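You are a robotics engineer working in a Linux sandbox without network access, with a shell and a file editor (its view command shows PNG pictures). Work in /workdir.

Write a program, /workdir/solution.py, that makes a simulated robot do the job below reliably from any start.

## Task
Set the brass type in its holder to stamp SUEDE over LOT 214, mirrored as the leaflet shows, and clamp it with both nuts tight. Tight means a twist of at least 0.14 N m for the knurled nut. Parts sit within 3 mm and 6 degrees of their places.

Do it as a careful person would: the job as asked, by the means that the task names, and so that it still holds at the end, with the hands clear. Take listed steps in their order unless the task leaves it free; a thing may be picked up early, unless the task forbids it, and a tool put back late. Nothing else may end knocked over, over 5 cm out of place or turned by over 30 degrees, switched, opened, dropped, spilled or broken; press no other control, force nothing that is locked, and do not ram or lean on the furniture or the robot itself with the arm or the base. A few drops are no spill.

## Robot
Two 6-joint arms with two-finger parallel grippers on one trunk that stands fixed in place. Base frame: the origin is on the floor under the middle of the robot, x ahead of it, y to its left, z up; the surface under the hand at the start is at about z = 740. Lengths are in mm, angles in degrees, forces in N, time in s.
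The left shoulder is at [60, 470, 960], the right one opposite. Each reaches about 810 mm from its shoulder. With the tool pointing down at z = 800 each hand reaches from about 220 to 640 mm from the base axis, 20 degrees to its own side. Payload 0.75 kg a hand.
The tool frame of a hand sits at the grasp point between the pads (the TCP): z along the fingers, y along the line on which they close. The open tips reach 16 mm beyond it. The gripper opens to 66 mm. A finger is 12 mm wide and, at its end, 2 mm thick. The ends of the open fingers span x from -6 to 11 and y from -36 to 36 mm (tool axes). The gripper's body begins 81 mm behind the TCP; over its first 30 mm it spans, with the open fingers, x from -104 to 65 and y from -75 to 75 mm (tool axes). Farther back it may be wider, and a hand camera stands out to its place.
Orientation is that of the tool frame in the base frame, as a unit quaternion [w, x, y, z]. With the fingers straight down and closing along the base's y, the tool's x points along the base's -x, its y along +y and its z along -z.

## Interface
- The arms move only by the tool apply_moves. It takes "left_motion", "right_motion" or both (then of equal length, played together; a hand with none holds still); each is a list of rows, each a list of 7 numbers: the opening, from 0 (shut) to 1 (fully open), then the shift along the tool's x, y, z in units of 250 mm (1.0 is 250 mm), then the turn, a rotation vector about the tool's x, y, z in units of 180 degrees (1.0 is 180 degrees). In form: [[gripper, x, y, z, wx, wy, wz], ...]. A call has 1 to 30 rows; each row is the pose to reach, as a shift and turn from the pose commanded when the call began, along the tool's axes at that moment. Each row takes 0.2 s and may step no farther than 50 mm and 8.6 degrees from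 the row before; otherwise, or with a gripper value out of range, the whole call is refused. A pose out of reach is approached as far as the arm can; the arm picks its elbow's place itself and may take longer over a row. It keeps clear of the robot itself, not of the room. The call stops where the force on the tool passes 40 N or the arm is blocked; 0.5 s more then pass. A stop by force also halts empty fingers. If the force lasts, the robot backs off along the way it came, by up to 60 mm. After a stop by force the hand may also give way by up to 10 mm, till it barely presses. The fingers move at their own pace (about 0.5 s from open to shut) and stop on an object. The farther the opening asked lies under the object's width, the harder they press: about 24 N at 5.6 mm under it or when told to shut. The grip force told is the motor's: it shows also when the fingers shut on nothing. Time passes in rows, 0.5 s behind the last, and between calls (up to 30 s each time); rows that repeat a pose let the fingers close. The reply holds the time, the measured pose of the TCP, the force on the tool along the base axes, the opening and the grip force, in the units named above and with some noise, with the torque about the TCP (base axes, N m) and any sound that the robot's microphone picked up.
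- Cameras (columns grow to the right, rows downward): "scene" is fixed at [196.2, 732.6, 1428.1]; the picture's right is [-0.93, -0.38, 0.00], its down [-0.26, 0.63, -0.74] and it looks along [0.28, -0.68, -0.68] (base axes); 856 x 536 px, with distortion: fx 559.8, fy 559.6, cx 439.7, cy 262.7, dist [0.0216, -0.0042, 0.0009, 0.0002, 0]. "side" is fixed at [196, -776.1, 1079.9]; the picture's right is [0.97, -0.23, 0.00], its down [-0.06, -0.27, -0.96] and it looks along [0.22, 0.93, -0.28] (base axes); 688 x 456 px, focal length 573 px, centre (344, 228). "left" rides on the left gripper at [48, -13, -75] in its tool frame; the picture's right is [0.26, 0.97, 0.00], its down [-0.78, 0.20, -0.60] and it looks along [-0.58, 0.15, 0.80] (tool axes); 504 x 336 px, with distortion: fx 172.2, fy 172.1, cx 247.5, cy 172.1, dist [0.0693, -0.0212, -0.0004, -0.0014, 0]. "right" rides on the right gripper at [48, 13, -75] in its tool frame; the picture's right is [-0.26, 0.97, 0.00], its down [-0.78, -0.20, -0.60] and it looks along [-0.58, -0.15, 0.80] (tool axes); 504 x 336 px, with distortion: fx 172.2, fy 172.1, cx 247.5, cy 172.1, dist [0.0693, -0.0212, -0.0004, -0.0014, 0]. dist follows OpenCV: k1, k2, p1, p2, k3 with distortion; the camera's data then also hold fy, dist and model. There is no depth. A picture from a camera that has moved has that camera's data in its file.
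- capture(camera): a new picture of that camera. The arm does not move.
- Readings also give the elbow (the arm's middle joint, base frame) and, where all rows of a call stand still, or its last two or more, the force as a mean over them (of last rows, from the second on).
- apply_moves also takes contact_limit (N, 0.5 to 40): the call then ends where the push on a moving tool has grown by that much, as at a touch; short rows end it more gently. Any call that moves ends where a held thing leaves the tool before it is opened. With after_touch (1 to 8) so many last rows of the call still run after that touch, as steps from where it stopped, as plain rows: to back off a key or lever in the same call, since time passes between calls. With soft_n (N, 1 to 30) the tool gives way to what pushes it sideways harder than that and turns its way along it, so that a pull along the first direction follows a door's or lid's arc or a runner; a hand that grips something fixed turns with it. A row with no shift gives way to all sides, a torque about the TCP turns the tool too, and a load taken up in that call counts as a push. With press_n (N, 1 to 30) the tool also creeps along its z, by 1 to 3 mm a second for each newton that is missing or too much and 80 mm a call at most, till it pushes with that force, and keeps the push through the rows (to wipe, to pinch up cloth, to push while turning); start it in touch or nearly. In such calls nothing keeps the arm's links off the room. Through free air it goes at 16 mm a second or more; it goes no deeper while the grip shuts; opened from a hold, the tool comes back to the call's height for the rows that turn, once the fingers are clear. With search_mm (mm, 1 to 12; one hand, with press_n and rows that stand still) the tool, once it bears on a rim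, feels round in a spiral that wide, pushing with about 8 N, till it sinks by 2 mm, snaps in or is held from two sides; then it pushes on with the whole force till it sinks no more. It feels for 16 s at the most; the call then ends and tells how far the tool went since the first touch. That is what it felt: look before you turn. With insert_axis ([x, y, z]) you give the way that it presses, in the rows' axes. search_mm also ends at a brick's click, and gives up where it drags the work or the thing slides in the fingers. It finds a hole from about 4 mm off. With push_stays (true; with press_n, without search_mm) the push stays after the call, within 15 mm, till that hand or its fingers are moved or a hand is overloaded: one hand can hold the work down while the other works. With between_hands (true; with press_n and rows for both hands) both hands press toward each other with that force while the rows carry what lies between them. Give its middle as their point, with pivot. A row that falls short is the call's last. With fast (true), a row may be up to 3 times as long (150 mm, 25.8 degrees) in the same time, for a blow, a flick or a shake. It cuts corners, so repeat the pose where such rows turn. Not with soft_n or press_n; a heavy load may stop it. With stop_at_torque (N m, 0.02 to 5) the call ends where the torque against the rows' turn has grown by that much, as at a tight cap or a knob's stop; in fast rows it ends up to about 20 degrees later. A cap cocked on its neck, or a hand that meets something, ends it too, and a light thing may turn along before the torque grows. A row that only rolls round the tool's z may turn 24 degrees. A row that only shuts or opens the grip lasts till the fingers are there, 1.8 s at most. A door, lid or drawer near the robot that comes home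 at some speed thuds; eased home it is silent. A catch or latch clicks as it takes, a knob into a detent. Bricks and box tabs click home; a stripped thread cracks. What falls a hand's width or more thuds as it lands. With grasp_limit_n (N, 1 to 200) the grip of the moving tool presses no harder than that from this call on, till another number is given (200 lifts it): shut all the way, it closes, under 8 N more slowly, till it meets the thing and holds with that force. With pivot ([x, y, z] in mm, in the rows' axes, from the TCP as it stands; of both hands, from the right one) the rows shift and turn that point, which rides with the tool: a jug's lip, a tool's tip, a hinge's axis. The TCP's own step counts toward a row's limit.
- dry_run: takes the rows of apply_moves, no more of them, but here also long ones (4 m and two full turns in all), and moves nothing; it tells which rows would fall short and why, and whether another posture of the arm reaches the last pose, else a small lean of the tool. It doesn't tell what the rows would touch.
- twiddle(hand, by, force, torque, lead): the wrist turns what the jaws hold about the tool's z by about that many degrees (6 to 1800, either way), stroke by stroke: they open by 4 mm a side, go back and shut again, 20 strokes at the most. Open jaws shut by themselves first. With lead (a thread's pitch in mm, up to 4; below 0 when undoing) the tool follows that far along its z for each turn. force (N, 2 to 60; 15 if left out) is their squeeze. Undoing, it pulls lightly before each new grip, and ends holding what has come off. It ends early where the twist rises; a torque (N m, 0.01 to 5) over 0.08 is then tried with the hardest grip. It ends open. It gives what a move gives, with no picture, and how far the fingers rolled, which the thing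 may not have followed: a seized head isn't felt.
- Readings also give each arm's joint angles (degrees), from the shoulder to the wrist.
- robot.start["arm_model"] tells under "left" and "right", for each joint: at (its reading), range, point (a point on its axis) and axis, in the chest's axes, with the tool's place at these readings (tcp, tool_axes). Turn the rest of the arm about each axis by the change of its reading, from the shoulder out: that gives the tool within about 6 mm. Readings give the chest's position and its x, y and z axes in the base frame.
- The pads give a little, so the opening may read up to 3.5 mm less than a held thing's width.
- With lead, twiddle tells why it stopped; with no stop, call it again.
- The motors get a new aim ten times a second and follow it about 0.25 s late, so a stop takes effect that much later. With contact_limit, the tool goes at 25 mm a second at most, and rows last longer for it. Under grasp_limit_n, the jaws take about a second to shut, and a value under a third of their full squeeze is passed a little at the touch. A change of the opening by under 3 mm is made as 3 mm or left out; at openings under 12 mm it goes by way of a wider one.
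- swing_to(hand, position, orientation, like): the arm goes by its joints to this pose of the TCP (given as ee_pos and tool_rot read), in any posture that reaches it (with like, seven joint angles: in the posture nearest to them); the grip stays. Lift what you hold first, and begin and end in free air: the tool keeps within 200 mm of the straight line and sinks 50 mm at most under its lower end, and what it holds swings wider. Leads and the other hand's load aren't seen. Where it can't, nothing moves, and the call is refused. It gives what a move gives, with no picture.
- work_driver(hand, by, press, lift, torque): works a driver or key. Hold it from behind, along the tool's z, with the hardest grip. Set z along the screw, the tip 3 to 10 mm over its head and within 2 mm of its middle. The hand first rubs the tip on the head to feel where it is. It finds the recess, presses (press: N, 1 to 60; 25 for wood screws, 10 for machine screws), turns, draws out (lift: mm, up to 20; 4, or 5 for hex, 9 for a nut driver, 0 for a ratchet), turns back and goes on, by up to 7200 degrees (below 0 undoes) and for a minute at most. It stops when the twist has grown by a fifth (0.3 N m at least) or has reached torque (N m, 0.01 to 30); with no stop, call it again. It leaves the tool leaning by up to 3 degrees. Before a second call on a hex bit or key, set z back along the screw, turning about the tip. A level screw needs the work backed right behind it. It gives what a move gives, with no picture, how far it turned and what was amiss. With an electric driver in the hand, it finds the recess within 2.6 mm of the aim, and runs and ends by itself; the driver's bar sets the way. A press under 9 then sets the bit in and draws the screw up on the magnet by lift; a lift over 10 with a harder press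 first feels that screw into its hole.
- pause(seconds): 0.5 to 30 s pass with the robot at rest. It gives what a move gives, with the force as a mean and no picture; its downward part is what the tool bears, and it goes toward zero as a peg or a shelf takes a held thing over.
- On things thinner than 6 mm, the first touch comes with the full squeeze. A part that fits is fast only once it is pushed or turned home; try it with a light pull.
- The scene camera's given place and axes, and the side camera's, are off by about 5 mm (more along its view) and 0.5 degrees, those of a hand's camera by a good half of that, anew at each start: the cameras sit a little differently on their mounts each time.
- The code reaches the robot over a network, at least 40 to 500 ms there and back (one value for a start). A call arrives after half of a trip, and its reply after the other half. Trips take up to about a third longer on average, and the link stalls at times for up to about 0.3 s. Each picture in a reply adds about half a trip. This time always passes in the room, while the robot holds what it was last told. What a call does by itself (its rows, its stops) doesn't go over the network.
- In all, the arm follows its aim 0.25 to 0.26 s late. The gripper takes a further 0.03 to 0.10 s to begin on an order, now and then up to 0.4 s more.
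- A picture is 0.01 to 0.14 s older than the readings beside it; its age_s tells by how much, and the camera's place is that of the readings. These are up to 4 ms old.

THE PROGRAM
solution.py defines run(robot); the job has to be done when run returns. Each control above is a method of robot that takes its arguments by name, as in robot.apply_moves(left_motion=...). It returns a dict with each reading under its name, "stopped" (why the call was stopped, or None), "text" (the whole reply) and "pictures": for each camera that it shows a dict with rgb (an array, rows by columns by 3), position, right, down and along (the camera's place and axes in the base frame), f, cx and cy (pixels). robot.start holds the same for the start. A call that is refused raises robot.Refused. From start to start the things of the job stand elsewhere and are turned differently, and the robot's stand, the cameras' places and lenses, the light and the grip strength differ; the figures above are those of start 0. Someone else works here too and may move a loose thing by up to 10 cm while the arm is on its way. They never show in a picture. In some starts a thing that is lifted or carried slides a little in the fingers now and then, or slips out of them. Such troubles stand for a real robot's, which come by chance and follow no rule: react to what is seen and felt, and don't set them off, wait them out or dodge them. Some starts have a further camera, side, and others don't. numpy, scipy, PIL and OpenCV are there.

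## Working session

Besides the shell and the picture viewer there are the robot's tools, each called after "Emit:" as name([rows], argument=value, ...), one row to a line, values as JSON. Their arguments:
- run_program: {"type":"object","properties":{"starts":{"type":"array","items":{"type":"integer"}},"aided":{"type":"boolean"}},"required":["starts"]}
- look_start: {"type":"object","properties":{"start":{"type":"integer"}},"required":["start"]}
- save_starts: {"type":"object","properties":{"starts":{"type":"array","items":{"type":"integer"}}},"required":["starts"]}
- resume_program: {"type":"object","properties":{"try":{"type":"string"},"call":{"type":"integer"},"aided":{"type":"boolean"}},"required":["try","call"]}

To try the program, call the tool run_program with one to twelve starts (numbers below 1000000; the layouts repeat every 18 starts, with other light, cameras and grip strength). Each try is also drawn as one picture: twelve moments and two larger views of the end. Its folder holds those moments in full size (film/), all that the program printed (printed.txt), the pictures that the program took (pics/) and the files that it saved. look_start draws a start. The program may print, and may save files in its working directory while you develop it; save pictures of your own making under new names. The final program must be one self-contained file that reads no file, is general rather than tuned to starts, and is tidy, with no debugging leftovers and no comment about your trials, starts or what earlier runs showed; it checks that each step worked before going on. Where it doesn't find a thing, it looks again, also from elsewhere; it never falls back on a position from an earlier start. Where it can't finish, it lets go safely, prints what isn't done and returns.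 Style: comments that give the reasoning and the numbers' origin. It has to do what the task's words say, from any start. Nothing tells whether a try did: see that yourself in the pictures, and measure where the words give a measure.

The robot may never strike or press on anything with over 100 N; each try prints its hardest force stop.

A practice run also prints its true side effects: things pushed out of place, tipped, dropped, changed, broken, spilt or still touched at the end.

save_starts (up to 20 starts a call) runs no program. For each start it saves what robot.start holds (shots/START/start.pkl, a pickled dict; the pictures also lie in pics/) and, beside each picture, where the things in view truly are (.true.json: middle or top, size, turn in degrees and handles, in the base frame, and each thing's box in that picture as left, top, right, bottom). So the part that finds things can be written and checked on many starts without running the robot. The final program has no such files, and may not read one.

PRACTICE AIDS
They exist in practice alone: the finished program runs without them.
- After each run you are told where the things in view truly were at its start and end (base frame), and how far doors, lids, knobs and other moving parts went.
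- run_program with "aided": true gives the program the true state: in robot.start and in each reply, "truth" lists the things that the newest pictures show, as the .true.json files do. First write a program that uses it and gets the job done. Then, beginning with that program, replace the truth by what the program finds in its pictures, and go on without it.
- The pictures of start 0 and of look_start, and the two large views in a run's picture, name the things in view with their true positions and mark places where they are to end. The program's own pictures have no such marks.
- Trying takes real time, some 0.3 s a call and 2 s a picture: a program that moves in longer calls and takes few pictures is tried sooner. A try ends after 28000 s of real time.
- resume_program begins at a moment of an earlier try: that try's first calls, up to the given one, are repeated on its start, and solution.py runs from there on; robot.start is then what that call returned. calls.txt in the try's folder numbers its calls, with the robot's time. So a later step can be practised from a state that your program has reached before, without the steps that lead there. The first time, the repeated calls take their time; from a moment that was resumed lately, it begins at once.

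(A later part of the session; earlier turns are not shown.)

```bash
cd /workdir && cat src/80_job.py
```

```text
# ---------------------------------------------------------------- the job

# The leaflet's two lines, with the red stripe toward the setter: each is set from right to left.
LINES = {ROW_Y: ("S", "U", "E", "D", "E"), -ROW_Y: ("L", "O", "T", "spacer", "2", "1", "4")}
SYMMETRIC = ("O", "1", "spacer", "bar")         # the same after a half turn
GLYPH_TOP = 13 + FACE - POCKET_DEPTH            # heights over the holder's top
NUT_HOME, NUT_ON_TIP = BAR_HEIGHT + NUT_HEIGHT / 2, 16.3
PITCH = 1.0
# Over the 0.14 N m asked by the reading's friction and twice its scatter, and under the 0.3 at
# which a nut rolls out of the pads. Past its seat a nut takes 0.015 N m more for each degree.
TIGHT = 0.23
# Places to try in turn (mm) where a hole does not find its stud at once.
FEELING = [0 * Z] + [about(Z, 135 * k) @ X * (0.6 + 0.08 * k) for k in range(8)]


class Job(Handler):

    def __init__(self, robot):
        super().__init__(robot)
        self.placed = {}        # the thing last put at each place of the holder

    def at_place(self, place):
        thing = self.placed.get(place)
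        return thing if thing in self.fitted else None

    def fit(self, place, thing):
        self.placed[place] = thing
        self.fitted.append(thing)
        return thing

    def local(self, T):
        return inv(self.holder.T) @ T

    def find(self, name):
        """A loose thing by its name. Type that lies with its face hidden is stood up and read."""
        kind, searched = "type" if name in SORTS else name, False
        while not (things := [thing for thing in self.loose if thing.name == name]):
            unread = [thing for thing in self.loose if thing.name == kind]
            if unread:
                likeliest = min(unread, key=lambda thing: abs(np.ptp(thing.shape.corners[:, 0]) - WIDTH[name]))
                self.put_down(self.fetch(likeliest, []))
            elif searched:
                raise Trouble(f"no {name} was found")
            else:
                searched = True
                self.search_everywhere(kind)
        return things[0]

    # ---- a load over its seat, which is a pose in the holder's axes

    def tool_for(self, seat, shift):
        return self.holder.T @ shifted(seat, shift) @ inv(self.held.T)

    def offset(self, seat):
        return (self.local(self.active.tool @ self.held.T) - seat)[:3, 3]

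    def bring(self, thing, goals, aside=0, lean_cost=1.0):
        """Carries a thing to above one of the goals, or to that far aside; returns that goal."""
        if thing.name in SYMMETRIC:
            goals = [goal @ pose(R=about(Z, half)) for goal in goals for half in (0, 180)]
        goal = self.local(self.fetch(thing, [self.holder.T @ goal for goal in goals], lean_cost).target)
        arm = self.active
        self.travel(arm, self.hover(arm, self.tool_for(goal, aside), arm.gap))
        view = arm.look()
        self.check_load(view)
        self.check_holder([view])
        return goal

    def look_over(self, seat, shift):
        """A last look at load and holder from nearly the final posture, where the arm's errors
        are the same."""
        arm = self.active
        goal = self.tool_for(seat, shift)
        arm.approach(goal, Z * max((arm.tool - goal)[2, 3] - 4, 7), learning=0.5)
        view = arm.look()
        self.check_load(view)
        self.check_holder([view])

    # ---- the type

    @staticmethod
    def seat_of(y, index):
        """The rows are 1.4 mm shorter than their pockets; each piece is pushed to the right."""
        *before, name = LINES[y][:index + 1]
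        x = POCKET_END - sum(WIDTH[other] for other in before) - WIDTH[name] / 2
        return pose([x, y, -POCKET_DEPTH - SHAPES[name].corners[:, 2].min()])

    def clear_holder(self, y, index):
        """Takes off what has fallen onto the holder, and what stands in the row after a gap."""
        for thing in filter(None, (self.at_place((y, later)) for later in range(index, len(LINES[y])))):
            self.fitted.remove(thing)
            self.loose.append(thing)
        while strays := [thing for thing in self.loose
                         if thing.name != "bar" and self.holder.beside(thing.at[:2]) < 0]:
            self.put_down(self.fetch(min(strays, key=lambda thing: self.local(thing.T)[0, 3]), []))

    def set_piece(self, y, index):
        """A piece comes down 6 mm clear of its neighbour and is then slid up to it. The last one
        has no such room: it closes up the row while over the rim, and slides down the neighbour."""
        self.clear_holder(y, index)
        name, seat, outward = LINES[y][index], self.seat_of(y, index), np.sign(y) * Y
        last = index == len(LINES[y]) - 1
        short = index and (self.local(self.at_place((y, index - 1)).T) - self.seat_of(y, index - 1))[0, 3]
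        clear = (min(short, 0) - 6) * X
        goal = self.bring(self.find(name), [shifted(seat, 4.5 * Z if last else clear + X)], clear if last else -X)
        seat, arm = pose(seat[:3, 3], goal[:3, :3]), self.active
        along = self.holder.T[:3, 0] * last
        down = along / 3 - Z

        for tries, across in enumerate(2 * (0.1, 0.7, -0.5, 0.1, 1.3, -1.1)):
            if tries % 3 == 0:
                self.look_over(seat, clear + (POCKET_DEPTH + 4) * Z)
            shift = across * outward + ((0.7 + 0.3 * tries) * X if last else clear)
            over = self.tool_for(seat, shift + (POCKET_DEPTH + 2) * Z)
            arm.settle(over, -6 * down, 0.6 if last else 0.8, 1.2, against=along)
            start = self.offset(seat)  # DEV
            arm.nudge(shifted(over, 8 * down))
            say('  over', start, 'down', self.offset(seat), 'trim', arm.trim)  # DEV
            if self.offset(seat)[2] < POCKET_DEPTH - 2.5:
                break
        else:
            raise Trouble(f"the {name} does not go into its pocket")
        # Onto the floor, up to its neighbour, and out to the wall to leave the bar the most room.
        for depth in (1.5, 3.5):
            arm.nudge(self.tool_for(seat, 1.5 * X + 2 * outward - depth * Z))
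            say('  slid', self.offset(seat))  # DEV
            if self.offset(seat)[2] < 1.5:
                break
        if self.offset(seat)[2] > POCKET_DEPTH - 2.5:
            raise Trouble(f"the {name} does not stay in its pocket")
        short = min(self.offset(seat)[0], 0)
        self.fit((y, index), self.let_go()).T = self.holder.T @ shifted(seat, short * X)
        for earlier in range(index):
            thing = self.at_place((y, earlier))
            thing.T = pose(apply(self.holder.T, self.seat_of(y, earlier)[:3, 3]), thing.T[:3, :3])
        self.check_pieces([arm.look()], [(y, index)])

    def check_pieces(self, views, places):
        """Raises Lost for a piece that also further pictures do not show well seated."""
        self.check_holder(views)
        for place in places:
            thing, shown = self.at_place(place), views
            while not self.well_seated(shown, thing, self.seat_of(*place)):
                if len(shown) > len(views) + 2:
                    raise Lost(thing)
                shown = self.look_round(thing.at, 110, 1, shown)

    def well_seated(self, views, thing, seat):
        views = [self.screened(view, thing) for view in views]
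        T, score = refine(views, thing.shape, thing.T, (2, 1, 1, 2, 2, 3))
        there = score > 0.15 if thing.name == "spacer" else glyph_match(views, thing.name, T) > 0.75
        miss = self.local(T) @ inv(seat)
        say('  seated', thing.name, (self.local(T) - seat)[:3, 3], round(tilt(miss), 1), round(wrap(yaw(miss), 180), 1), round(score, 2), thing.name != 'spacer' and round(glyph_match(views, thing.name, T), 2), len(views))  # DEV
        # Until its row is closed up, a piece may stand some way short of its seat.
        if there and (abs((self.local(T) - seat)[:3, 3] + 3 * X) < [5.5, 1.8, 1.8]).all() and max(
                tilt(miss), abs(wrap(yaw(miss), 180))) < 5:
            thing.T = T
            return True
        return False

    def set_next_piece(self):
        """True when none is lacking and pictures from three sides show them all well seated."""
        places = [(y, index) for y, names in LINES.items() for index in range(len(names))]
        for place in places:
            if not self.at_place(place):
                say('PIECE', LINES[place[0]][place[1]]); checkpoint(self, f'piece{places.index(place)}')  # DEV
                self.set_piece(*place)
                return False
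        self.check_pieces(self.look_round(self.holder.at, 120, 3), places)
        return True

    def set_type(self):
        if not any(self.insist(self.set_next_piece) for _ in range(40)):
            raise Trouble("the type does not stay in its place")

    # ---- the bar

    def measure_bar(self, bar, guesses):
        """Fits the bar to a close picture of each end, starting from the best of the guesses.
        Each is also tried a hole's width along, where one side of a hole passes for the other."""
        views = [self.look_at(apply(bar.T, x * X), 110) for x in (STUD_X, -STUD_X)]
        screened = [self.screened(view, bar) for view in views]
        T, score = max((refine(screened, bar.shape, guess @ pose(along * X), (3, 3, 1, 2, 1, 3))
                        for guess in guesses for along in (0, -7, 7)), key=lambda fit: fit[1])
        say('  bar', apply(self.local(T), [[82, 0, 0], [-82, 0, 0]]).ravel(), round(score, 2), truth_miss(self, 'bar', T))  # DEV
        if score < 0.3:
            raise Lost(bar)
        bar.T = T
        if bar in self.fitted:
            self.check_holder(views)
            bar.T = T

    def drop_bar(self):
        """The fingers have to stay above the glyphs, so the bar falls the last bit onto its studs."""
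        bar = self.find("bar")
        self.measure_bar(bar, [bar.T])
        seat = self.bring(bar, [pose([0, 0, 32])])
        arm = self.active
        points = np.vstack([finger_points(arm.gap + RELEASE, [0]).reshape(-1, 3), self.load_points()])
        lowest = apply(self.local(self.tool_for(seat, 0)), points)[:, 2].min()
        height = (GLYPH_TOP + 1.2 - lowest) * Z
        self.look_over(seat, height + 2 * Z)
        arm.settle(self.tool_for(seat, height), 6 * Z, 0.4, 0.7, hold=12)       # hold: let it creep first
        say('  drop from', self.offset(seat) + [0, 0, 32])  # DEV
        self.fit("bar", self.let_go())

    def guide_bar(self, bar, holes):
        """Takes the bar by its higher end, beyond the type, and feels it onto its studs."""
        high = np.argmax(holes[:, 2])
        lower = shifted(bar.T, -min(holes[high, 2] - BAR_HEIGHT, 8) * Z)
        move = Planner(self, bar, bar_pinches((68, -68)[high], 15), [lower]).first_move()
        if not move:
            raise Lost(bar, "cannot be taken by its end")
        arm, T = move.arm, self.grasp(bar, move)
        if T is None:
            return
        start = self.local(arm.tool)
        holes = apply(start @ T, [STUD_X * X, -STUD_X * X])
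        span = holes[0] - holes[1]
        straight = pose(R=about(Z, -deg(np.arctan(span[1] / span[0])))) @ pose(-holes.mean(0) * [1, 1, 0])
        fall = holes[high, 2] - BAR_HEIGHT / 2
        for shift in FEELING:
            over = self.holder.T @ shifted(straight @ start, shift + Z)
            arm.approach(over, 4 * Z)
            arm.nudge(shifted(over, -min(fall, 12) * Z))
            say('  guided', (self.local(arm.tool) - straight @ start)[:3, 3], fall)  # DEV
            if (start - self.local(arm.tool))[2, 3] > min(fall, 12) - 4:
                break
        self.let_go()

    def set_bar(self):
        if not self.at_place("bar"):
            self.drop_bar()
        bar = self.at_place("bar")
        for _ in range(5):
            # Each end lies on the holder, on its stud's tip or on the type.
            heights = np.array([0, STUD_HEIGHT, GLYPH_TOP + 1]) + BAR_HEIGHT / 2
            self.measure_bar(bar, [self.holder.T @ pose([0, 0, (a + b) / 2], turn(Y * (b - a) / 2 / STUD_X))
                                   for a, b in itertools.product(heights, repeat=2)])
            holes = apply(self.local(bar.T), [STUD_X * X, -STUD_X * X])
            if holes[:, 2].max() < BAR_HEIGHT / 2 + 3.5:        # the heights scatter by 1 mm
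                return
            self.guide_bar(bar, holes)
        raise Trouble("the bar does not go down over its studs")

    # ---- the nuts

    def start_nut(self, x):
        """Sets a nut on the stud's tip, into whose chamfer it sinks by 2.5 mm, and turns it on."""
        seat = self.bring(self.find("nut"), [pose([x, 0, NUT_ON_TIP], about(Z, degrees) @ about(X, flip))
                                             for degrees in range(0, 360, 20) for flip in (0, 180)],
                          lean_cost=30)
        arm, landings, veer = self.active, [], 0 * Z
        for tries, shift in enumerate(FEELING):
            if tries % 3 == 0:
                self.look_over(seat, 6 * Z)
            # A stretched arm veers aside as it presses; the middle of that way is aimed.
            arm.settle(self.tool_for(seat, shift - veer / 2 + 4 * Z), 6 * Z, 0.4, 0.9)
            over = self.offset(seat)
            arm.nudge(self.tool_for(seat, shift - veer / 2 - 2 * Z))
            veer = veer + ((self.offset(seat) - over) * [1, 1, 0] - veer) / (tries + 1)
            say('  over', over, 'down', self.offset(seat))  # DEV
            landings.append(self.offset(seat)[2])
            if landings[-1] < max(1.1, max(landings) - 2):
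                break
        else:
            raise Trouble("the nut does not find its stud")
        self.held = None
        nut = self.fit(x, Thing("nut", self.holder.T @ pose([x, 0, NUT_ON_TIP])))
        rolls = self.free_rolls(arm, arm.joints_for(arm.tool), nut)
        if rolls[0] - 10 < deg(arm.q[5]) < rolls[1]:
            arm.spin(rolls[1] - deg(arm.q[5]), stop_at_torque=0.2)
        arm.grip(NUT + RELEASE + 1)

    def free_rolls(self, arm, q, nut):
        """The widest range of the wrist's roll in which the hand is clear and its pads stay
        within 7 degrees of upright."""
        rolls = np.arange(-160, 161, 4)
        poses = np.array([arm.tool_at(np.r_[q[:5], rad(roll)]) for roll in rolls])
        free = ((arm.slack(poses) > -3) & (abs(poses[:, 2, 1]) < np.sin(rad(7)))
                & (self.room(poses, NUT + RELEASE + 1, [nut, self.at_place("bar")]) > 1))
        runs, _ = ndimage.label(free)
        widest = rolls[runs == np.argmax(np.bincount(runs, free))]
        return (widest[0], widest[-1]) if free.any() else (0, 0)

    def stroke_for(self, nut, arms):
        """The arm, the tool's pose at the start of a stroke and the stroke's length in degrees.
        The tool's axis goes through the nut, and leans as little as leaves the elbow well bent."""
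        tips = finger_points(NUT, [0]).reshape(-1, 3)
        for lean, arm in sorted(itertools.product(range(33), arms),
                                key=lambda option: option[0] + 2.5 * (option[1] is not self.active)):
            outward = unit((nut.at - arm.shoulder) * [1, 1, 0])
            T = pose(nut.at, about(np.cross(outward, Z), lean) @ from_above(np.cross(Z, outward)))
            q = arm.joints_for(T @ pose((2 - TIP) * Z))
            if q[2] > rad(47) and (q[:5] > LOWEST[:5]).all() and (q[:5] < HIGHEST[:5]).all():
                first, last = self.free_rolls(arm, q, nut)
                if last - first > 15:
                    # The fingertips go down to the nut's underside, but stay 2 mm above the bar.
                    poses = [arm.tool_at(np.r_[q[:5], rad(roll)]) for roll in np.linspace(first, last, 9)]
                    lowest = min(apply(self.local(T), tips)[:, 2].min() for T in poses)
                    deeper = min(lowest - BAR_HEIGHT - 2, NUT_HEIGHT / 2 - 3)
                    return arm, poses[0] @ pose(deeper * Z), last - first
        raise Trouble("the nut cannot be reached")

    def measure_nut(self, view, nut):
        """Its height over the holder, to about 0.5 mm."""
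        self.check_holder([view])
        T, score = refine([view], nut.shape, nut.T, (0.3, 0.3, 2, 1, 1, 0.01))
        say('  nut', self.local(T)[:3, 3], round(score, 2), truth_miss(self, 'nut', T))  # DEV
        if score < 0.2 or not looks_like([view], nut):
            raise Lost(nut)
        return self.local(T)[2, 3]

    def tighten(self, arm, stroke):
        """Turns in small steps until the twist says tight (True) or the stroke is used up.

        Leaning pads also rub up and down the nut, which reads as up to 0.01 N m for each degree
        of lean; so they have to show a higher twist, over more steps.
        """
        lean = 180 - tilt(arm.tool)
        count = min(3 + int(lean / 3), 10)
        twists = [0] * count
        while stroke > 0:
            step = 2 if twists[-1] > 0.1 else 7
            arm.spin(step)
            stroke -= step
            twists.append(arm.twist)
            if np.mean(twists[-count:]) > TIGHT + 0.002 * lean:
                say('  twists', np.array(twists[-12:]), arm.gap)  # DEV
                return True
        say('  twists', round(np.mean(twists[count:]), 2), round(max(twists), 2), arm.gap)  # DEV
        return False

    def turn_nut(self, x, rolled):
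        """One stroke; returns its length in degrees, or 0 once the nut is tight."""
        if not self.at_place(x):
            self.start_nut(x)
        nut = self.at_place(x)
        arm, start, stroke = self.stroke_for(nut, self.arms)
        if arm is self.active and norm((arm.tool - start)[:3, 3]) < 9 and arm.tool[:3, 2] @ start[:3, 2] > 0.998:
            arm.nudge(arm.tool @ pose(-5 * Z), 3)
            arm.spin(deg(arm.joints_for(start) - arm.q)[5])
        else:
            self.let_go()
            self.travel(arm, self.hover(arm, start @ pose(-20 * Z)), NUT + RELEASE + 1)
            self.check_holder([arm.look()])
            arm.approach(self.stroke_for(nut, [arm])[1] @ pose(-4 * Z), -16 * start[:3, 2], learning=0.5)
        # Flush with the stud's tip, a nut looks too high; the turns so far tell better.
        height = min(self.measure_nut(arm.look(), nut), self.local(nut.T)[2, 3] + 0.2)
        nut.T = self.holder.T @ pose([x, 0, max(height, NUT_HOME)])
        _, start, stroke = self.stroke_for(nut, [arm])
        arm.settle(start, -5 * start[:3, 2], 0.8, 1.0, hold=6)
        arm.grip(0)
        say('  stroke', arm.name, 'lean', round(180 - tilt(arm.tool)), stroke, 'gap', arm.gap, apply(self.local(arm.tool), TIP * Z) - x * X)  # DEV
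        if not NUT - 4.5 < arm.gap < NUT + 1:
            raise Trouble("the fingers missed the nut")
        # Quickly while it is surely off the bar, then feeling for the twist.
        quick = np.clip((height - NUT_HOME - 0.9) / PITCH * 360, 0, stroke)
        if quick > 0:
            arm.spin(quick, stop_at_torque=0.2)
        tight = quick < stroke and self.tighten(arm, stroke - quick)
        arm.grip(NUT + RELEASE + 1)
        nut.T = self.holder.T @ pose([x, 0, max(height - stroke / 360 * PITCH, NUT_HOME)])
        if not (tight or rolled):
            return stroke
        if self.measure_nut(arm.look(), nut) > NUT_HOME + 1.5:
            raise Trouble("a nut binds before it meets the bar")
        self.let_go()
        return 0

    def set_nut(self, x):
        """Weak pads may roll round a seated nut before the twist says tight. That too takes over
        0.2 N m, and it is certain once they have gone round twice with the nut down on the bar."""
        total = seated = 0
        while stroke := self.insist(self.turn_nut, x, seated > 720):
            total += stroke
            seated = (seated + stroke) * (self.local(self.placed[x].T)[2, 3] < NUT_HOME + 0.1)
            if total > 2 * 360 * (NUT_ON_TIP - NUT_HOME) / PITCH:
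                raise Trouble("a nut does not get tight")


def run(robot):
    job = Job(robot)
    steps = [("finding the parts", lambda: job.insist(job.survey)),
             ("setting the type", job.set_type),
             ("laying on the bar", lambda: job.insist(job.set_bar)),
             ("tightening the first nut", lambda: job.set_nut(STUD_X)),
             ("tightening the second nut", lambda: job.set_nut(-STUD_X))]
    try:
        while steps:
            say('STEP', steps[0][0]); job.layout and checkpoint(job, steps[0][0])  # DEV
            steps[0][1]()
            steps.pop(0)
    except Trouble as trouble:
        print(f"Not done: {', '.join(name for name, _ in steps)} ({trouble}).")
    job.astray.clear()
    try:
        job.insist(job.stand_back)
    except Trouble as trouble:
        print(f"The hand could not be taken clear ({trouble}).")
```

```bash
cd /workdir && cat src/60_bench.py src/55_layout.py
```

```text
# ---------------------------------------------------------------- moving about and looking

TRAVEL_Z = MAT_Z + 50       # 8 mm over the tallest thing: type set in the holder
EDGE_ZONE = 125             # twice the height of travel, from the mat's front edge
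STOCK = {"bar": 1, "nut": 2, "type": 13, "spacer": 1}       # 11 sorts for the job and 2 spares
# Scores of an outline's fit: the right one gets 0.4 to 0.7, chance edges get up to 0.4.
SURE, DOUBTFUL = 0.42, 0.27


class Bench:
    """Both arms and what is known of the things on the table."""

    def __init__(self, robot):
        self.robot = robot
        self.arms = [Arm(robot, "left"), Arm(robot, "right")]
        self.layout = self.holder = self.rest = None
        self.loose = []         # types, spacer, bar and nuts that lie about
        self.fitted = []        # what is in or on the holder
        self.active = None      # the one arm that is not parked
        self.held = None        # what it holds, posed in its tool frame
        self.origin = None      # the tool's pose when it took that
        self.astray = []        # things that have to be looked for
        self.random = np.random.default_rng(0)

    # ---- keeping clear

    def obstacles(self, skip=()):
        things = [*self.layout.fixtures, self.holder, self.rest, *self.loose, *self.fitted]
        return [thing for thing in things if thing and thing not in skip]

    def room(self, poses, gap, skip=(), load=None):
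        """The least clearance (mm, up to 20) of the hand and its load at each of the tool poses."""
        local, extra = hand_points(gap)
        if load is not None:
            local, extra = np.vstack([local, load]), np.r_[extra, np.zeros(len(load))]
        poses = np.reshape(poses, (-1, 4, 4))
        points = local @ poses[:, :3, :3].transpose(0, 2, 1) + poses[:, None, :3, 3]
        least = (points[..., 2] - extra).min(1) - MAT_Z
        low, high = points.min((0, 1)), points.max((0, 1))
        for thing in self.obstacles(skip):
            a, b = thing.corners.min(0) - 26, thing.corners.max(0) + 26
            if (a < high).all() and (b > low).all():
                rows, columns = np.nonzero(((points > a) & (points < b)).all(-1))
                np.minimum.at(least, rows, thing.distance(points[rows, columns]) - extra[columns])
        return np.minimum(least, 20)

    def grounds(self, xy):
        """The heights on which something at about xy may rest."""
        board, holder = self.layout.inside_board(xy), -self.holder.beside(xy)
        return ([MAT_Z] * int(max(board, holder) < 12) + [BOARD_TOP] * int(board > -12)
                + [HOLDER_TOP] * int(holder > -8) + [HOLDER_TOP - POCKET_DEPTH] * int(holder > 8))

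    def resting_poses(self, thing, ups):
        """Poses with room for a thing and the fingers, closest together where both arms reach."""
        plan = Plan(self.layout.low + 35, self.layout.high - 35, 8.0)
        free = np.min([other.beside(plan.xy) for other in self.obstacles([thing]) if other.name != "board"], 0) > 32
        depth = self.layout.inside_board(plan.xy)
        reach = np.max([norm(plan.xy - arm.shoulder[:2], axis=-1) for arm in self.arms], 0)
        half, poses = 72 if thing.name == "bar" else 1, []
        for degrees in range(0, 360, 20 if thing.name == "nut" else 30):
            outline = rectangle(-half, half, -1, 1) @ about(Z, degrees)[:2, :2].T
            fits = np.any([plan.mean_over(np.float32(free & level), outline) > 0.99
                           for level in (depth < -30, depth > 22)], 0)
            xy = plan.xy[fits][np.argsort(reach[fits])]
            for spacing in range(50, 122, 6):
                if len(xy):
                    poses += [resting(thing.shape, up, xy[0], self.grounds(xy[0])[0], degrees) for up in ups]
                    xy = xy[norm(xy - xy[0], axis=1) > spacing]
        return poses

    def load_points(self):
        return self.held and apply(self.held.T, self.held.shape.marks[::3, :3])

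    def lowest(self, poses, gap):
        """The height of the lowest point of the hand and its load."""
        points = np.vstack([hand_points(gap)[0]] + ([self.load_points()] if self.held else []))
        return (poses[..., 2, :3] @ points.T).min(-1) + poses[..., 2, 3]

    def hover(self, arm, T, gap=OPEN):
        """The pose over T from which the hand may travel; at the end of its reach, further in."""
        height = max(TRAVEL_Z + 5 - self.lowest(T, gap), 0)
        inward = unit((arm.shoulder - T[:3, 3]) * [1, 1, 0])
        tops = [shifted(T, height * (Z + slope * inward)) for slope in (0, 0.15, 0.3, 0.6, 1)]
        return max(tops, key=lambda top: min(arm.slack(top) - min(arm.slack(T), 0), -2))

    def rise(self, **options):
        arm = self.active
        for tries in range(4):
            if self.lowest(arm.tool, arm.gap) > TRAVEL_Z:
                return
            arm.line(shifted(self.hover(arm, arm.tool, arm.gap), 4 * tries * Z), ease=False, **options)
        raise Trouble(f"the {arm.name} hand does not come clear")

    def lift(self):
        """A piece tumbles for up to twice the height of its fall, so near the table's edge the
        load rises on a slant away from it, as far as the things behind it allow."""
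        arm = self.active
        low, top = shifted(arm.tool, 12 * Z), self.hover(arm, arm.tool, arm.gap)
        inward = self.layout.low[0] + EDGE_ZONE - low[0, 3]
        for share, aside in itertools.product((1, 0.75, 0.5, 0.25), (0, 0.4, -0.4, 0.8, -0.8)) if inward > 10 else ():
            end = shifted(top, inward * share * (X + aside * Y))
            poses = np.array([between(low, end, s) for s in np.linspace(0.1, 1, 19)])
            if arm.slack(poses).min() > 0 and self.room(poses, arm.gap, load=self.load_points()).min() > 8:
                say('  slant', round(inward), share, aside)  # DEV
                arm.follow(np.vstack([arm.line_path(arm.tool, low, 5), arm.line_path(low, end, 14)]), ease=False)
                break
        self.rise()

    def use(self, arm):
        if self.active not in (None, arm):
            self.park(self.active)
        self.active = arm

    def park(self, arm):
        """Out to its own side, clear of the other arm and of the job."""
        goal = pose([270, arm.side * 410, 930], DOWN)
        if self.layout:
            self.travel(arm, goal, OPEN, ease=False)
        else:
            arm.swing(arm.joints_for(goal), OPEN, ease=False)
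        self.active = None

    def travel(self, arm, goal, opening=None, ease=True):
        """Goes to a pose in free air by the lowest clear way, so that a slipping load falls little."""
        self.use(arm)
        self.rise()
        load, gap, start = self.load_points(), max(arm.gap, opening or 0), arm.tool
        ends = np.array([start, goal])
        margin = min(self.room(ends, gap, load=load).min() - 1, 8)
        floor = min(self.lowest(ends, gap).min() - 0.5, TRAVEL_Z)
        least = min(arm.slack(ends).min(), 0) - 2
        # Beside the leaflet the way in and out is along x, and the wrist has room to turn only
        # in front of the shoulder.
        home = arm.joints_for(pose([340, arm.side * 330, 930], DOWN))
        for by_home, back_a, back_b, lift in sorted(
                itertools.product((0, 1), (0, 70, 160), (0, 70, 160), (0, 15, 35, 70, 120)),
                key=lambda way: np.dot(way, [400, 1, 1, 2])):
            A, B = shifted(start, [-back_a, 0, lift]), shifted(goal, [-back_b, 0, lift])
            if min(arm.slack(A), arm.slack(B)) < least:
                continue
            stops = [arm.joints_for(A), arm.joints_for(B)]
            stops[1:1] = [np.r_[home[:5], q[5]] for q in stops] * by_home
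            legs = [arm.swing_path(*pair) for pair in zip(stops, stops[1:])]
            path = np.vstack([arm.line_path(start, A, 30)] * bool(lift or back_a) + legs
                             + [arm.line_path(B, goal, 25)] * bool(lift or back_b))
            if np.isnan(path).any():
                continue
            poses = np.array([arm.tool_at(q) for q in path])
            if (arm.slack(poses).min() > least and self.lowest(poses, gap).min() > floor
                    and self.room(poses, gap, load=load).min() > margin):
                return arm.follow(path, opening, ease)
        raise Trouble("no clear way for the arm")

    # ---- pictures

    def look_at(self, target, distance=110, earlier=()):
        """A picture of a point from about that far, from another side than the earlier views."""
        count, options = 1500, []
        for arm in self.arms:
            uniform = self.random.uniform
            R = Rotation.from_euler("zyz", np.c_[uniform(-180, 180, count), uniform(0, 42, count),
                                                 uniform(-180, 180, count)], True).as_matrix() @ DOWN
            # The fingers hide the picture's lower half.
            ray = np.c_[uniform(-0.5, 0.5, count), uniform(-0.62, -0.3, count), np.ones(count)]
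            ray = np.einsum("nij,nj->ni", R @ arm.camera[:3, :3], unit(ray))
            far = distance * uniform(1, 2, count)
            poses = np.tile(np.eye(4), (count, 1, 1))
            poses[:, :3, :3], poses[:, :3, 3] = R, target - ray * far[:, None] - R @ arm.camera[:3, 3]
            cost = (1.5 * far / distance + 6 * (ray[:, 2] + 0.85) ** 2 + 0.5 * (arm is not self.active)
                    + 0.3 * abs(arm.joints_for(poses) - arm.q).max(1))
            for view in earlier:
                cost += 2 * np.exp(-np.sum((ray - unit(target - view.eye)) ** 2, 1) / 0.3)
            usable = (arm.slack(poses) > 3) & (poses[:, 2, 3] > TRAVEL_Z + 18) & (ray[:, 2] < -0.55)
            options += [(cost[k], arm, poses[k]) for k in np.flatnonzero(usable)]
        for _, arm, T in sorted(options, key=lambda option: option[0])[:300]:
            if self.lowest(T, OPEN) > TRAVEL_Z + 5 and self.room(T, OPEN) > 9:
                self.travel(arm, T, OPEN)
                return arm.look()
        if distance > 400:
            raise Trouble("no place to look from")
        return self.look_at(target, 1.3 * distance, earlier)

    def look_round(self, target, distance, count, views=()):
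        views = list(views)
        for _ in range(count):
            views.append(self.look_at(target, distance, views))
        return views

    def mat_middle(self):
        """Roughly where the mat lies sideways, from the first pictures."""
        ys = []
        for arm in self.arms:
            view = View(self.robot.start["pictures"][arm.name], arm.gains)
            pixels = np.argwhere(view.classes["mat"])[::20, ::-1]
            if len(pixels):
                rays = unit(view.rays(pixels)) @ view.T[:3, :3].T
                rays = rays[rays[:, 2] < -0.4]
                ys.extend(view.eye[1] + rays[:, 1] * (MAT_Z - view.eye[2]) / rays[:, 2])
        return np.percentile(ys, [1, 99]).mean() if ys else 0.0

    def sweep(self, arm, middle):
        """Pictures of an arm's half of the mat; the turns of the wrist also calibrate the arm."""
        self.use(arm)
        views = []
        for x, out, z, spin, lean in ((340, 330, 890, 0, 0), (390, 300, 880, 25, 25), (420, 250, 870, 100, 0),
                                      (350, 190, 880, -20, 0), (400, 150, 890, -35, 25), (330, 40, 880, 20, 0),
                                      (400, 30, 900, 0, 25), (410, 140, 870, -90, 10), (420, 320, 870, -140, 0)):
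            T = pose([x, middle + arm.side * out, z], about(Z, spin * arm.side) @ about(Y, -lean) @ DOWN)
            for _ in range(14):
                if arm.slack(T) > 1:
                    arm.swing(arm.joints_for(T), OPEN, ease=False)
                    views.append(arm.look())
                    break
                T = shifted(T, 15 * unit((arm.shoulder - T[:3, 3]) * [1, 1, 0]))
        if len(arm.sightings) < 4:
            raise Trouble(f"the {arm.name} camera cannot make out the mat's grid")
        for view in views:
            arm.place(view)
        return views

    def survey(self):
        """Calibrates the arms, maps the table and takes stock."""
        left, right = self.arms
        middle = self.mat_middle()
        for arm in self.arms:
            arm.resync()
        self.park(right)
        first = self.sweep(left, middle)
        right.fit[13:15] = left.fit[13:15]
        second = self.sweep(right, middle)
        self.agree(first, second)
        views = first + second
        self.layout = Layout(views)
        for y in (self.layout.low[1] + 90, self.layout.high[1] - 90):       # beside the leaflet
            views.append(self.look_at(np.array([self.layout.high[0] - 130, y, MAT_Z]), 190))
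        self.holder = self.layout.find_holder(views) or self.layout.find_holder(self.look_everywhere())
        if not self.holder:
            raise Trouble("the holder is not in view")
        self.loose = []
        for kind in STOCK:
            self.take_stock(views, kind)

    def look_everywhere(self):
        """Pictures of the whole mat, from other places each time."""
        (x0, y0), (x1, y1) = self.layout.low, self.layout.high
        targets = [(x, y) for y in np.linspace(y0 + 70, y1 - 70, 4) for x in (x0 + 80, self.layout.front[0, 3] - 70)]
        targets = [(x1 - 130, y0 + 90), *targets, (x1 - 130, y1 - 90)]
        return [self.look_at(np.array([*xy, MAT_Z]), 170) for xy in targets]

    def agree(self, first, second):
        """The grid repeats every 50 mm: shifts the right arm's frame to where both see the same."""
        eyes = np.array([view.eye[:2] for view in first + second]).mean(0)
        plan = Plan(eyes - [100, 250], eyes + [300, 250], 5.0)
        a, b = ([plan.painted(views, name, MAT_Z + 10) for name in ("wood", "red", "gold", "blue")]
                for views in (first, second))
        steps = max(itertools.product((-1, 0, 1), repeat=2),
                    key=lambda s: np.sum(a * np.roll(b, (10 * s[1], 10 * s[0]), (1, 2))))
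        self.arms[1].fit[13:15] += 50 * np.array(steps)
        for view in second:
            self.arms[1].place(view)

    # ---- taking stock

    def read_upright(self, views, xy):
        thing = max((read_face(views, pose([*xy, ground + 13]), range(0, 360, 10), FLAT)
                     for ground in self.grounds(xy)), key=lambda thing: thing.score)
        # A tilted face may pass for another glyph, but then the body's edges do not fit.
        edges = refine(views, thing.shape, thing.T, FLAT, (2,))[1]
        return thing if thing.score > 0.9 and edges > SURE else None

    def recognise(self, views, kind, xy):
        """What the views show of that kind near xy, or None."""
        thing = kind == "type" and self.read_upright(views, xy)
        if thing:
            return thing
        thing = find_posture(views, kind, xy, self.grounds(xy))
        if kind == "type":
            read = read_face(views, thing.T, (0, 180), (2, 2, 2, 5, 5, 5))
            if read.score > 0.85:
                return read
        apart = all(other.distance(thing.at) > 0 for other in self.obstacles(self.loose + self.fitted))
        return thing if thing.score > DOUBTFUL and apart and looks_like(views, thing) else None

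    def inspect(self, kind, xy):
        """Looks closely, from further sides as long as there is doubt."""
        views = []
        for count in (2, 1, 1):
            views = self.look_round(np.array([*xy, MAT_Z + 14]), 110, count, views)
            thing = self.recognise(views, kind, xy)
            if thing and (thing.score > 0.9 or (len(views) > 2 and thing.score > SURE)):
                break
        return thing

    def note(self, thing):
        """Adds a thing to the stock, in place of what was thought to be there and of its own old entry."""
        self.loose = [other for other in self.loose if norm(other.at - thing.at) > 11]
        alike = [other for other in self.loose if other.name == thing.name != "type"]
        if alike and len(alike) >= (2 if thing.name in ("E", "nut") else 1):
            self.loose.remove(min(alike, key=lambda other: norm(other.at - thing.at)))
        self.loose.append(thing)

    def take_stock(self, views, kind, near=None):
        """Adds what is lacking of a kind, from all over the table or from round a point."""
        if kind == "bar":
            bar = self.layout.find_bar(views)
            if bar:
                self.note(bar)
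                if abs(bar.at[2] - BAR_ON_REST) < 3:
                    self.rest = Thing("rest", bar.T)
            return
        plan = Plan(self.layout.low - [30, 80], self.layout.high + [0, 80], 2.0)
        free = self.layout.workspace(plan, 45)
        distance = np.full(free.shape, 99) if near is None else norm(plan.xy - near, axis=-1)
        for thing in filter(None, (self.holder, self.rest)):    # they mirror other things' colours
            free &= (thing.beside(plan.xy) > 5) | (distance < 45)
        free &= distance < 130

        def painted(material, z):
            return plan.painted(views, material, MAT_Z + z, self.layout.leaflet)

        if kind == "type":
            spots = plan.spots([(painted("gold", 12) + painted("brass", 12)) / 2], free, 0.1)
        elif kind == "nut":
            spots = plan.spots([painted("steel", z) for z in (7, 17)], free, 0.15)
        else:
            spots = plan.spots([painted("grey", z) for z in (9, 20, 30)], free, 0.06)
        spots = [xy for xy in spots if self.unclaimed(xy)][:self.lacking(kind) + 7]
        if near is not None:
            spots = spots[:3] + [near]
        for xy in spots if kind == "type" else []:
            close = sorted(views, key=lambda view: norm(view.eye - [*xy, MAT_Z]))
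            close = [view for view in close if view.sees(view.pixels([[*xy, MAT_Z + 20]]))[0]][:4]
            thing = close and self.unclaimed(xy) and self.read_upright(close, xy)
            if thing:
                self.note(thing)
        doubtful = []
        for xy in spots:
            thing = self.lacking(kind) > 0 and self.unclaimed(xy) and self.inspect(kind, xy)
            say('  spot', kind, xy, thing and (thing.name, thing.at, round(tilt(thing.T)), round(thing.score, 2)))  # DEV
            if thing:
                (self.note if thing.score > SURE else doubtful.append)(thing)
        for thing in sorted(doubtful, key=lambda thing: -thing.score):
            if self.lacking(kind) > 0 and self.unclaimed(thing.at[:2]):
                self.note(thing)

    def search(self, thing):
        """Looks for a thing within the 10 cm by which it may have been moved or have fallen."""
        self.loose, self.fitted = ([other for other in things if other is not thing]
                                   for things in (self.loose, self.fitted))
        views = self.look_round(np.array([*thing.at[:2], MAT_Z]), 160, 3)
        if thing is not self.holder:
            return self.take_stock(views, thing.kind, thing.at[:2])
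        found = self.layout.find_holder(views) or self.layout.find_holder(self.look_everywhere())
        if not found:
            raise Lost(thing)
        self.move_holder(found.T)

    def search_everywhere(self, kind):
        self.loose = [thing for thing in self.loose if thing.kind != kind]
        self.take_stock(self.look_everywhere(), kind)

    def move_holder(self, T):
        for thing in self.fitted:
            thing.T = T @ inv(self.holder.T) @ thing.T
        self.holder.T = T

    def unclaimed(self, xy):
        return all(thing.beside(xy) > 5 for thing in self.loose) and all(
            thing.beside(xy) > 0 for thing in self.fitted)

    def lacking(self, kind):
        return STOCK[kind] - sum(thing.kind == kind for thing in self.loose + self.fitted)


# ---------------------------------------------------------------- the bench's layout

def leaflet_shape():
    """An A3 sheet that leans back by 16 degrees, as a wedge: x back, y up, z along its edge."""
    wedge = Prism(np.array([[-4.0, 0], [140, 0], [140, 300], [78, 300]]), -213, 213)
    return Shape([wedge], [wedge.edges(50)])


class Layout:
    """The mat and what stays where it is on it, found in pictures from above."""

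    def __init__(self, views):
        eyes = np.array([view.eye for view in views])
        plan = Plan(eyes.min(0)[:2] - [120, 200], eyes.max(0)[:2] + [420, 200], 2.0)
        x, y = plan.xy.transpose(2, 0, 1)

        mat = plan.painted(views, "mat", MAT_Z)
        parts, _ = ndimage.label(ndimage.binary_opening(mat > 0.6, iterations=2))
        areas = np.bincount(parts.ravel())
        cells = plan.xy[(areas[parts] > 0.1 * areas[1:].max(initial=0)) & (parts > 0)]
        if len(cells) < 10000:
            raise Trouble("the mat is not in view")
        self.low, self.high = np.percentile(cells, [0.3, 99.7], axis=0) + [[-1], [1]]
        self.middle = (self.low + self.high) / 2
        on_mat = (abs(plan.xy - self.middle) < (self.high - self.low) / 2).all(-1)

        # The leaflet's white front edge is 420 mm long, with mat before it and at both ends.
        paper = plan.painted(views, "grey", MAT_Z + 3)
        front, score = plan.best_place(
            [(paper, 1, 0, 14, -210, 210), (paper, -1, -12, 0, -210, 210),
             (paper, -0.25, 0, 14, 210, 230), (paper, -0.25, 0, 14, -230, -210)],
            np.arange(-15, 15.1), on_mat & (x > self.middle[0]), MAT_Z)
        if score < 0.4:
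            raise Trouble("the leaflet is not in view")
        self.leaflet = Thing("leaflet", front @ pose(R=about(X, 90)), leaflet_shape())
        self.front = front

        wood = plan.painted(views, "wood", BOARD_TOP, self.leaflet)
        self.boards = []
        for side in (1, -1):
            T, score = plan.best_place([(wood, 1, -55, 55, -106, 106)], np.arange(-15, 15.1),
                                       on_mat & ((y - self.middle[1]) * side > 0), BOARD_TOP)
            if score > 0.6:
                board = box(-55, 55, -106, 106, MAT_Z - BOARD_TOP, 0)
                shape = Shape([board], [outline_marks(board.outline, 0, 5)])
                self.boards.append(Thing("board", refine(views, shape, T, FLAT)[0], shape))

        # The wall, and the neighbours' places: low things in front, their leaflets behind.
        (x0, y0), (x1, y1) = self.low, self.high
        blocks = [box(x1, x1 + 300, y0 - 600, y1 + 600, 0, 2000)]
        for start, end in ((y0 - 600, y0 - 75), (y1 + 55, y1 + 600)):
            blocks += [box(x0, x1, start, end, 0, MAT_Z + 60), box(x0 + 300, x1, start, end, 0, MAT_Z + 320)]
        self.fixtures = [self.leaflet, *self.boards,
                         *(Thing("room", np.eye(4), Shape([b], [b.edges(999)])) for b in blocks)]

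    def workspace(self, plan, beyond=0):
        """The cells on the mat, or just beside it, that the leaflet leaves free."""
        local = apply(inv(self.front), plan.at_height(MAT_Z))
        return ((plan.xy > self.low + [6, -beyond]).all(-1) & (plan.xy < self.high - [30, -beyond]).all(-1)
                & ((local[..., 0] < -12) | (abs(local[..., 1]) > 220)))

    def inside_board(self, xy):
        """How far points lie within a board's outline; negative outside."""
        return np.max([-board.beside(xy) for board in self.boards] + [np.full(np.shape(xy)[:-1], -99)], axis=0)

    def find_holder(self, views):
        plan = Plan(self.low, self.high, 2.0)
        red, grey = (plan.painted(views, name, HOLDER_TOP, self.leaflet) for name in ("red", "grey"))
        T, score = plan.best_place([(red, 1, -40, 40, -43, -35), (grey, 0.5, -95, 95, -30, 38)],
                                   range(0, 360, 5), self.workspace(plan), HOLDER_TOP)
        T, match = refine(views, SHAPES["holder"], T, FLAT)
        return Thing("holder", T, score=match) if score > 0.6 else None

    def find_bar(self, views):
        """On its rest, on the mat or on the holder, whichever fits best."""
        plan, found = Plan(self.low, self.high, 2.0), []
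        for z, freedom in ((BAR_ON_REST, FLAT), (MAT_Z + 5, LOOSE), (HOLDER_TOP + 16, LOOSE)):
            blue = plan.painted(views, "blue", z, self.leaflet)
            T, score = plan.best_place([(blue, 2, -95, 95, -10, 10), (blue, -1, -105, 105, -20, 20)],
                                       range(0, 180, 3), self.workspace(plan), z)
            T, match = refine(views, SHAPES["bar"], T, freedom, (9, 6, 5, 4, 3, 2, 2))
            if score > 0.4:
                found.append(Thing("bar", T, score=match * (1 if freedom is FLAT else 0.85)))
        return max(found, key=lambda bar: bar.score, default=None)
```

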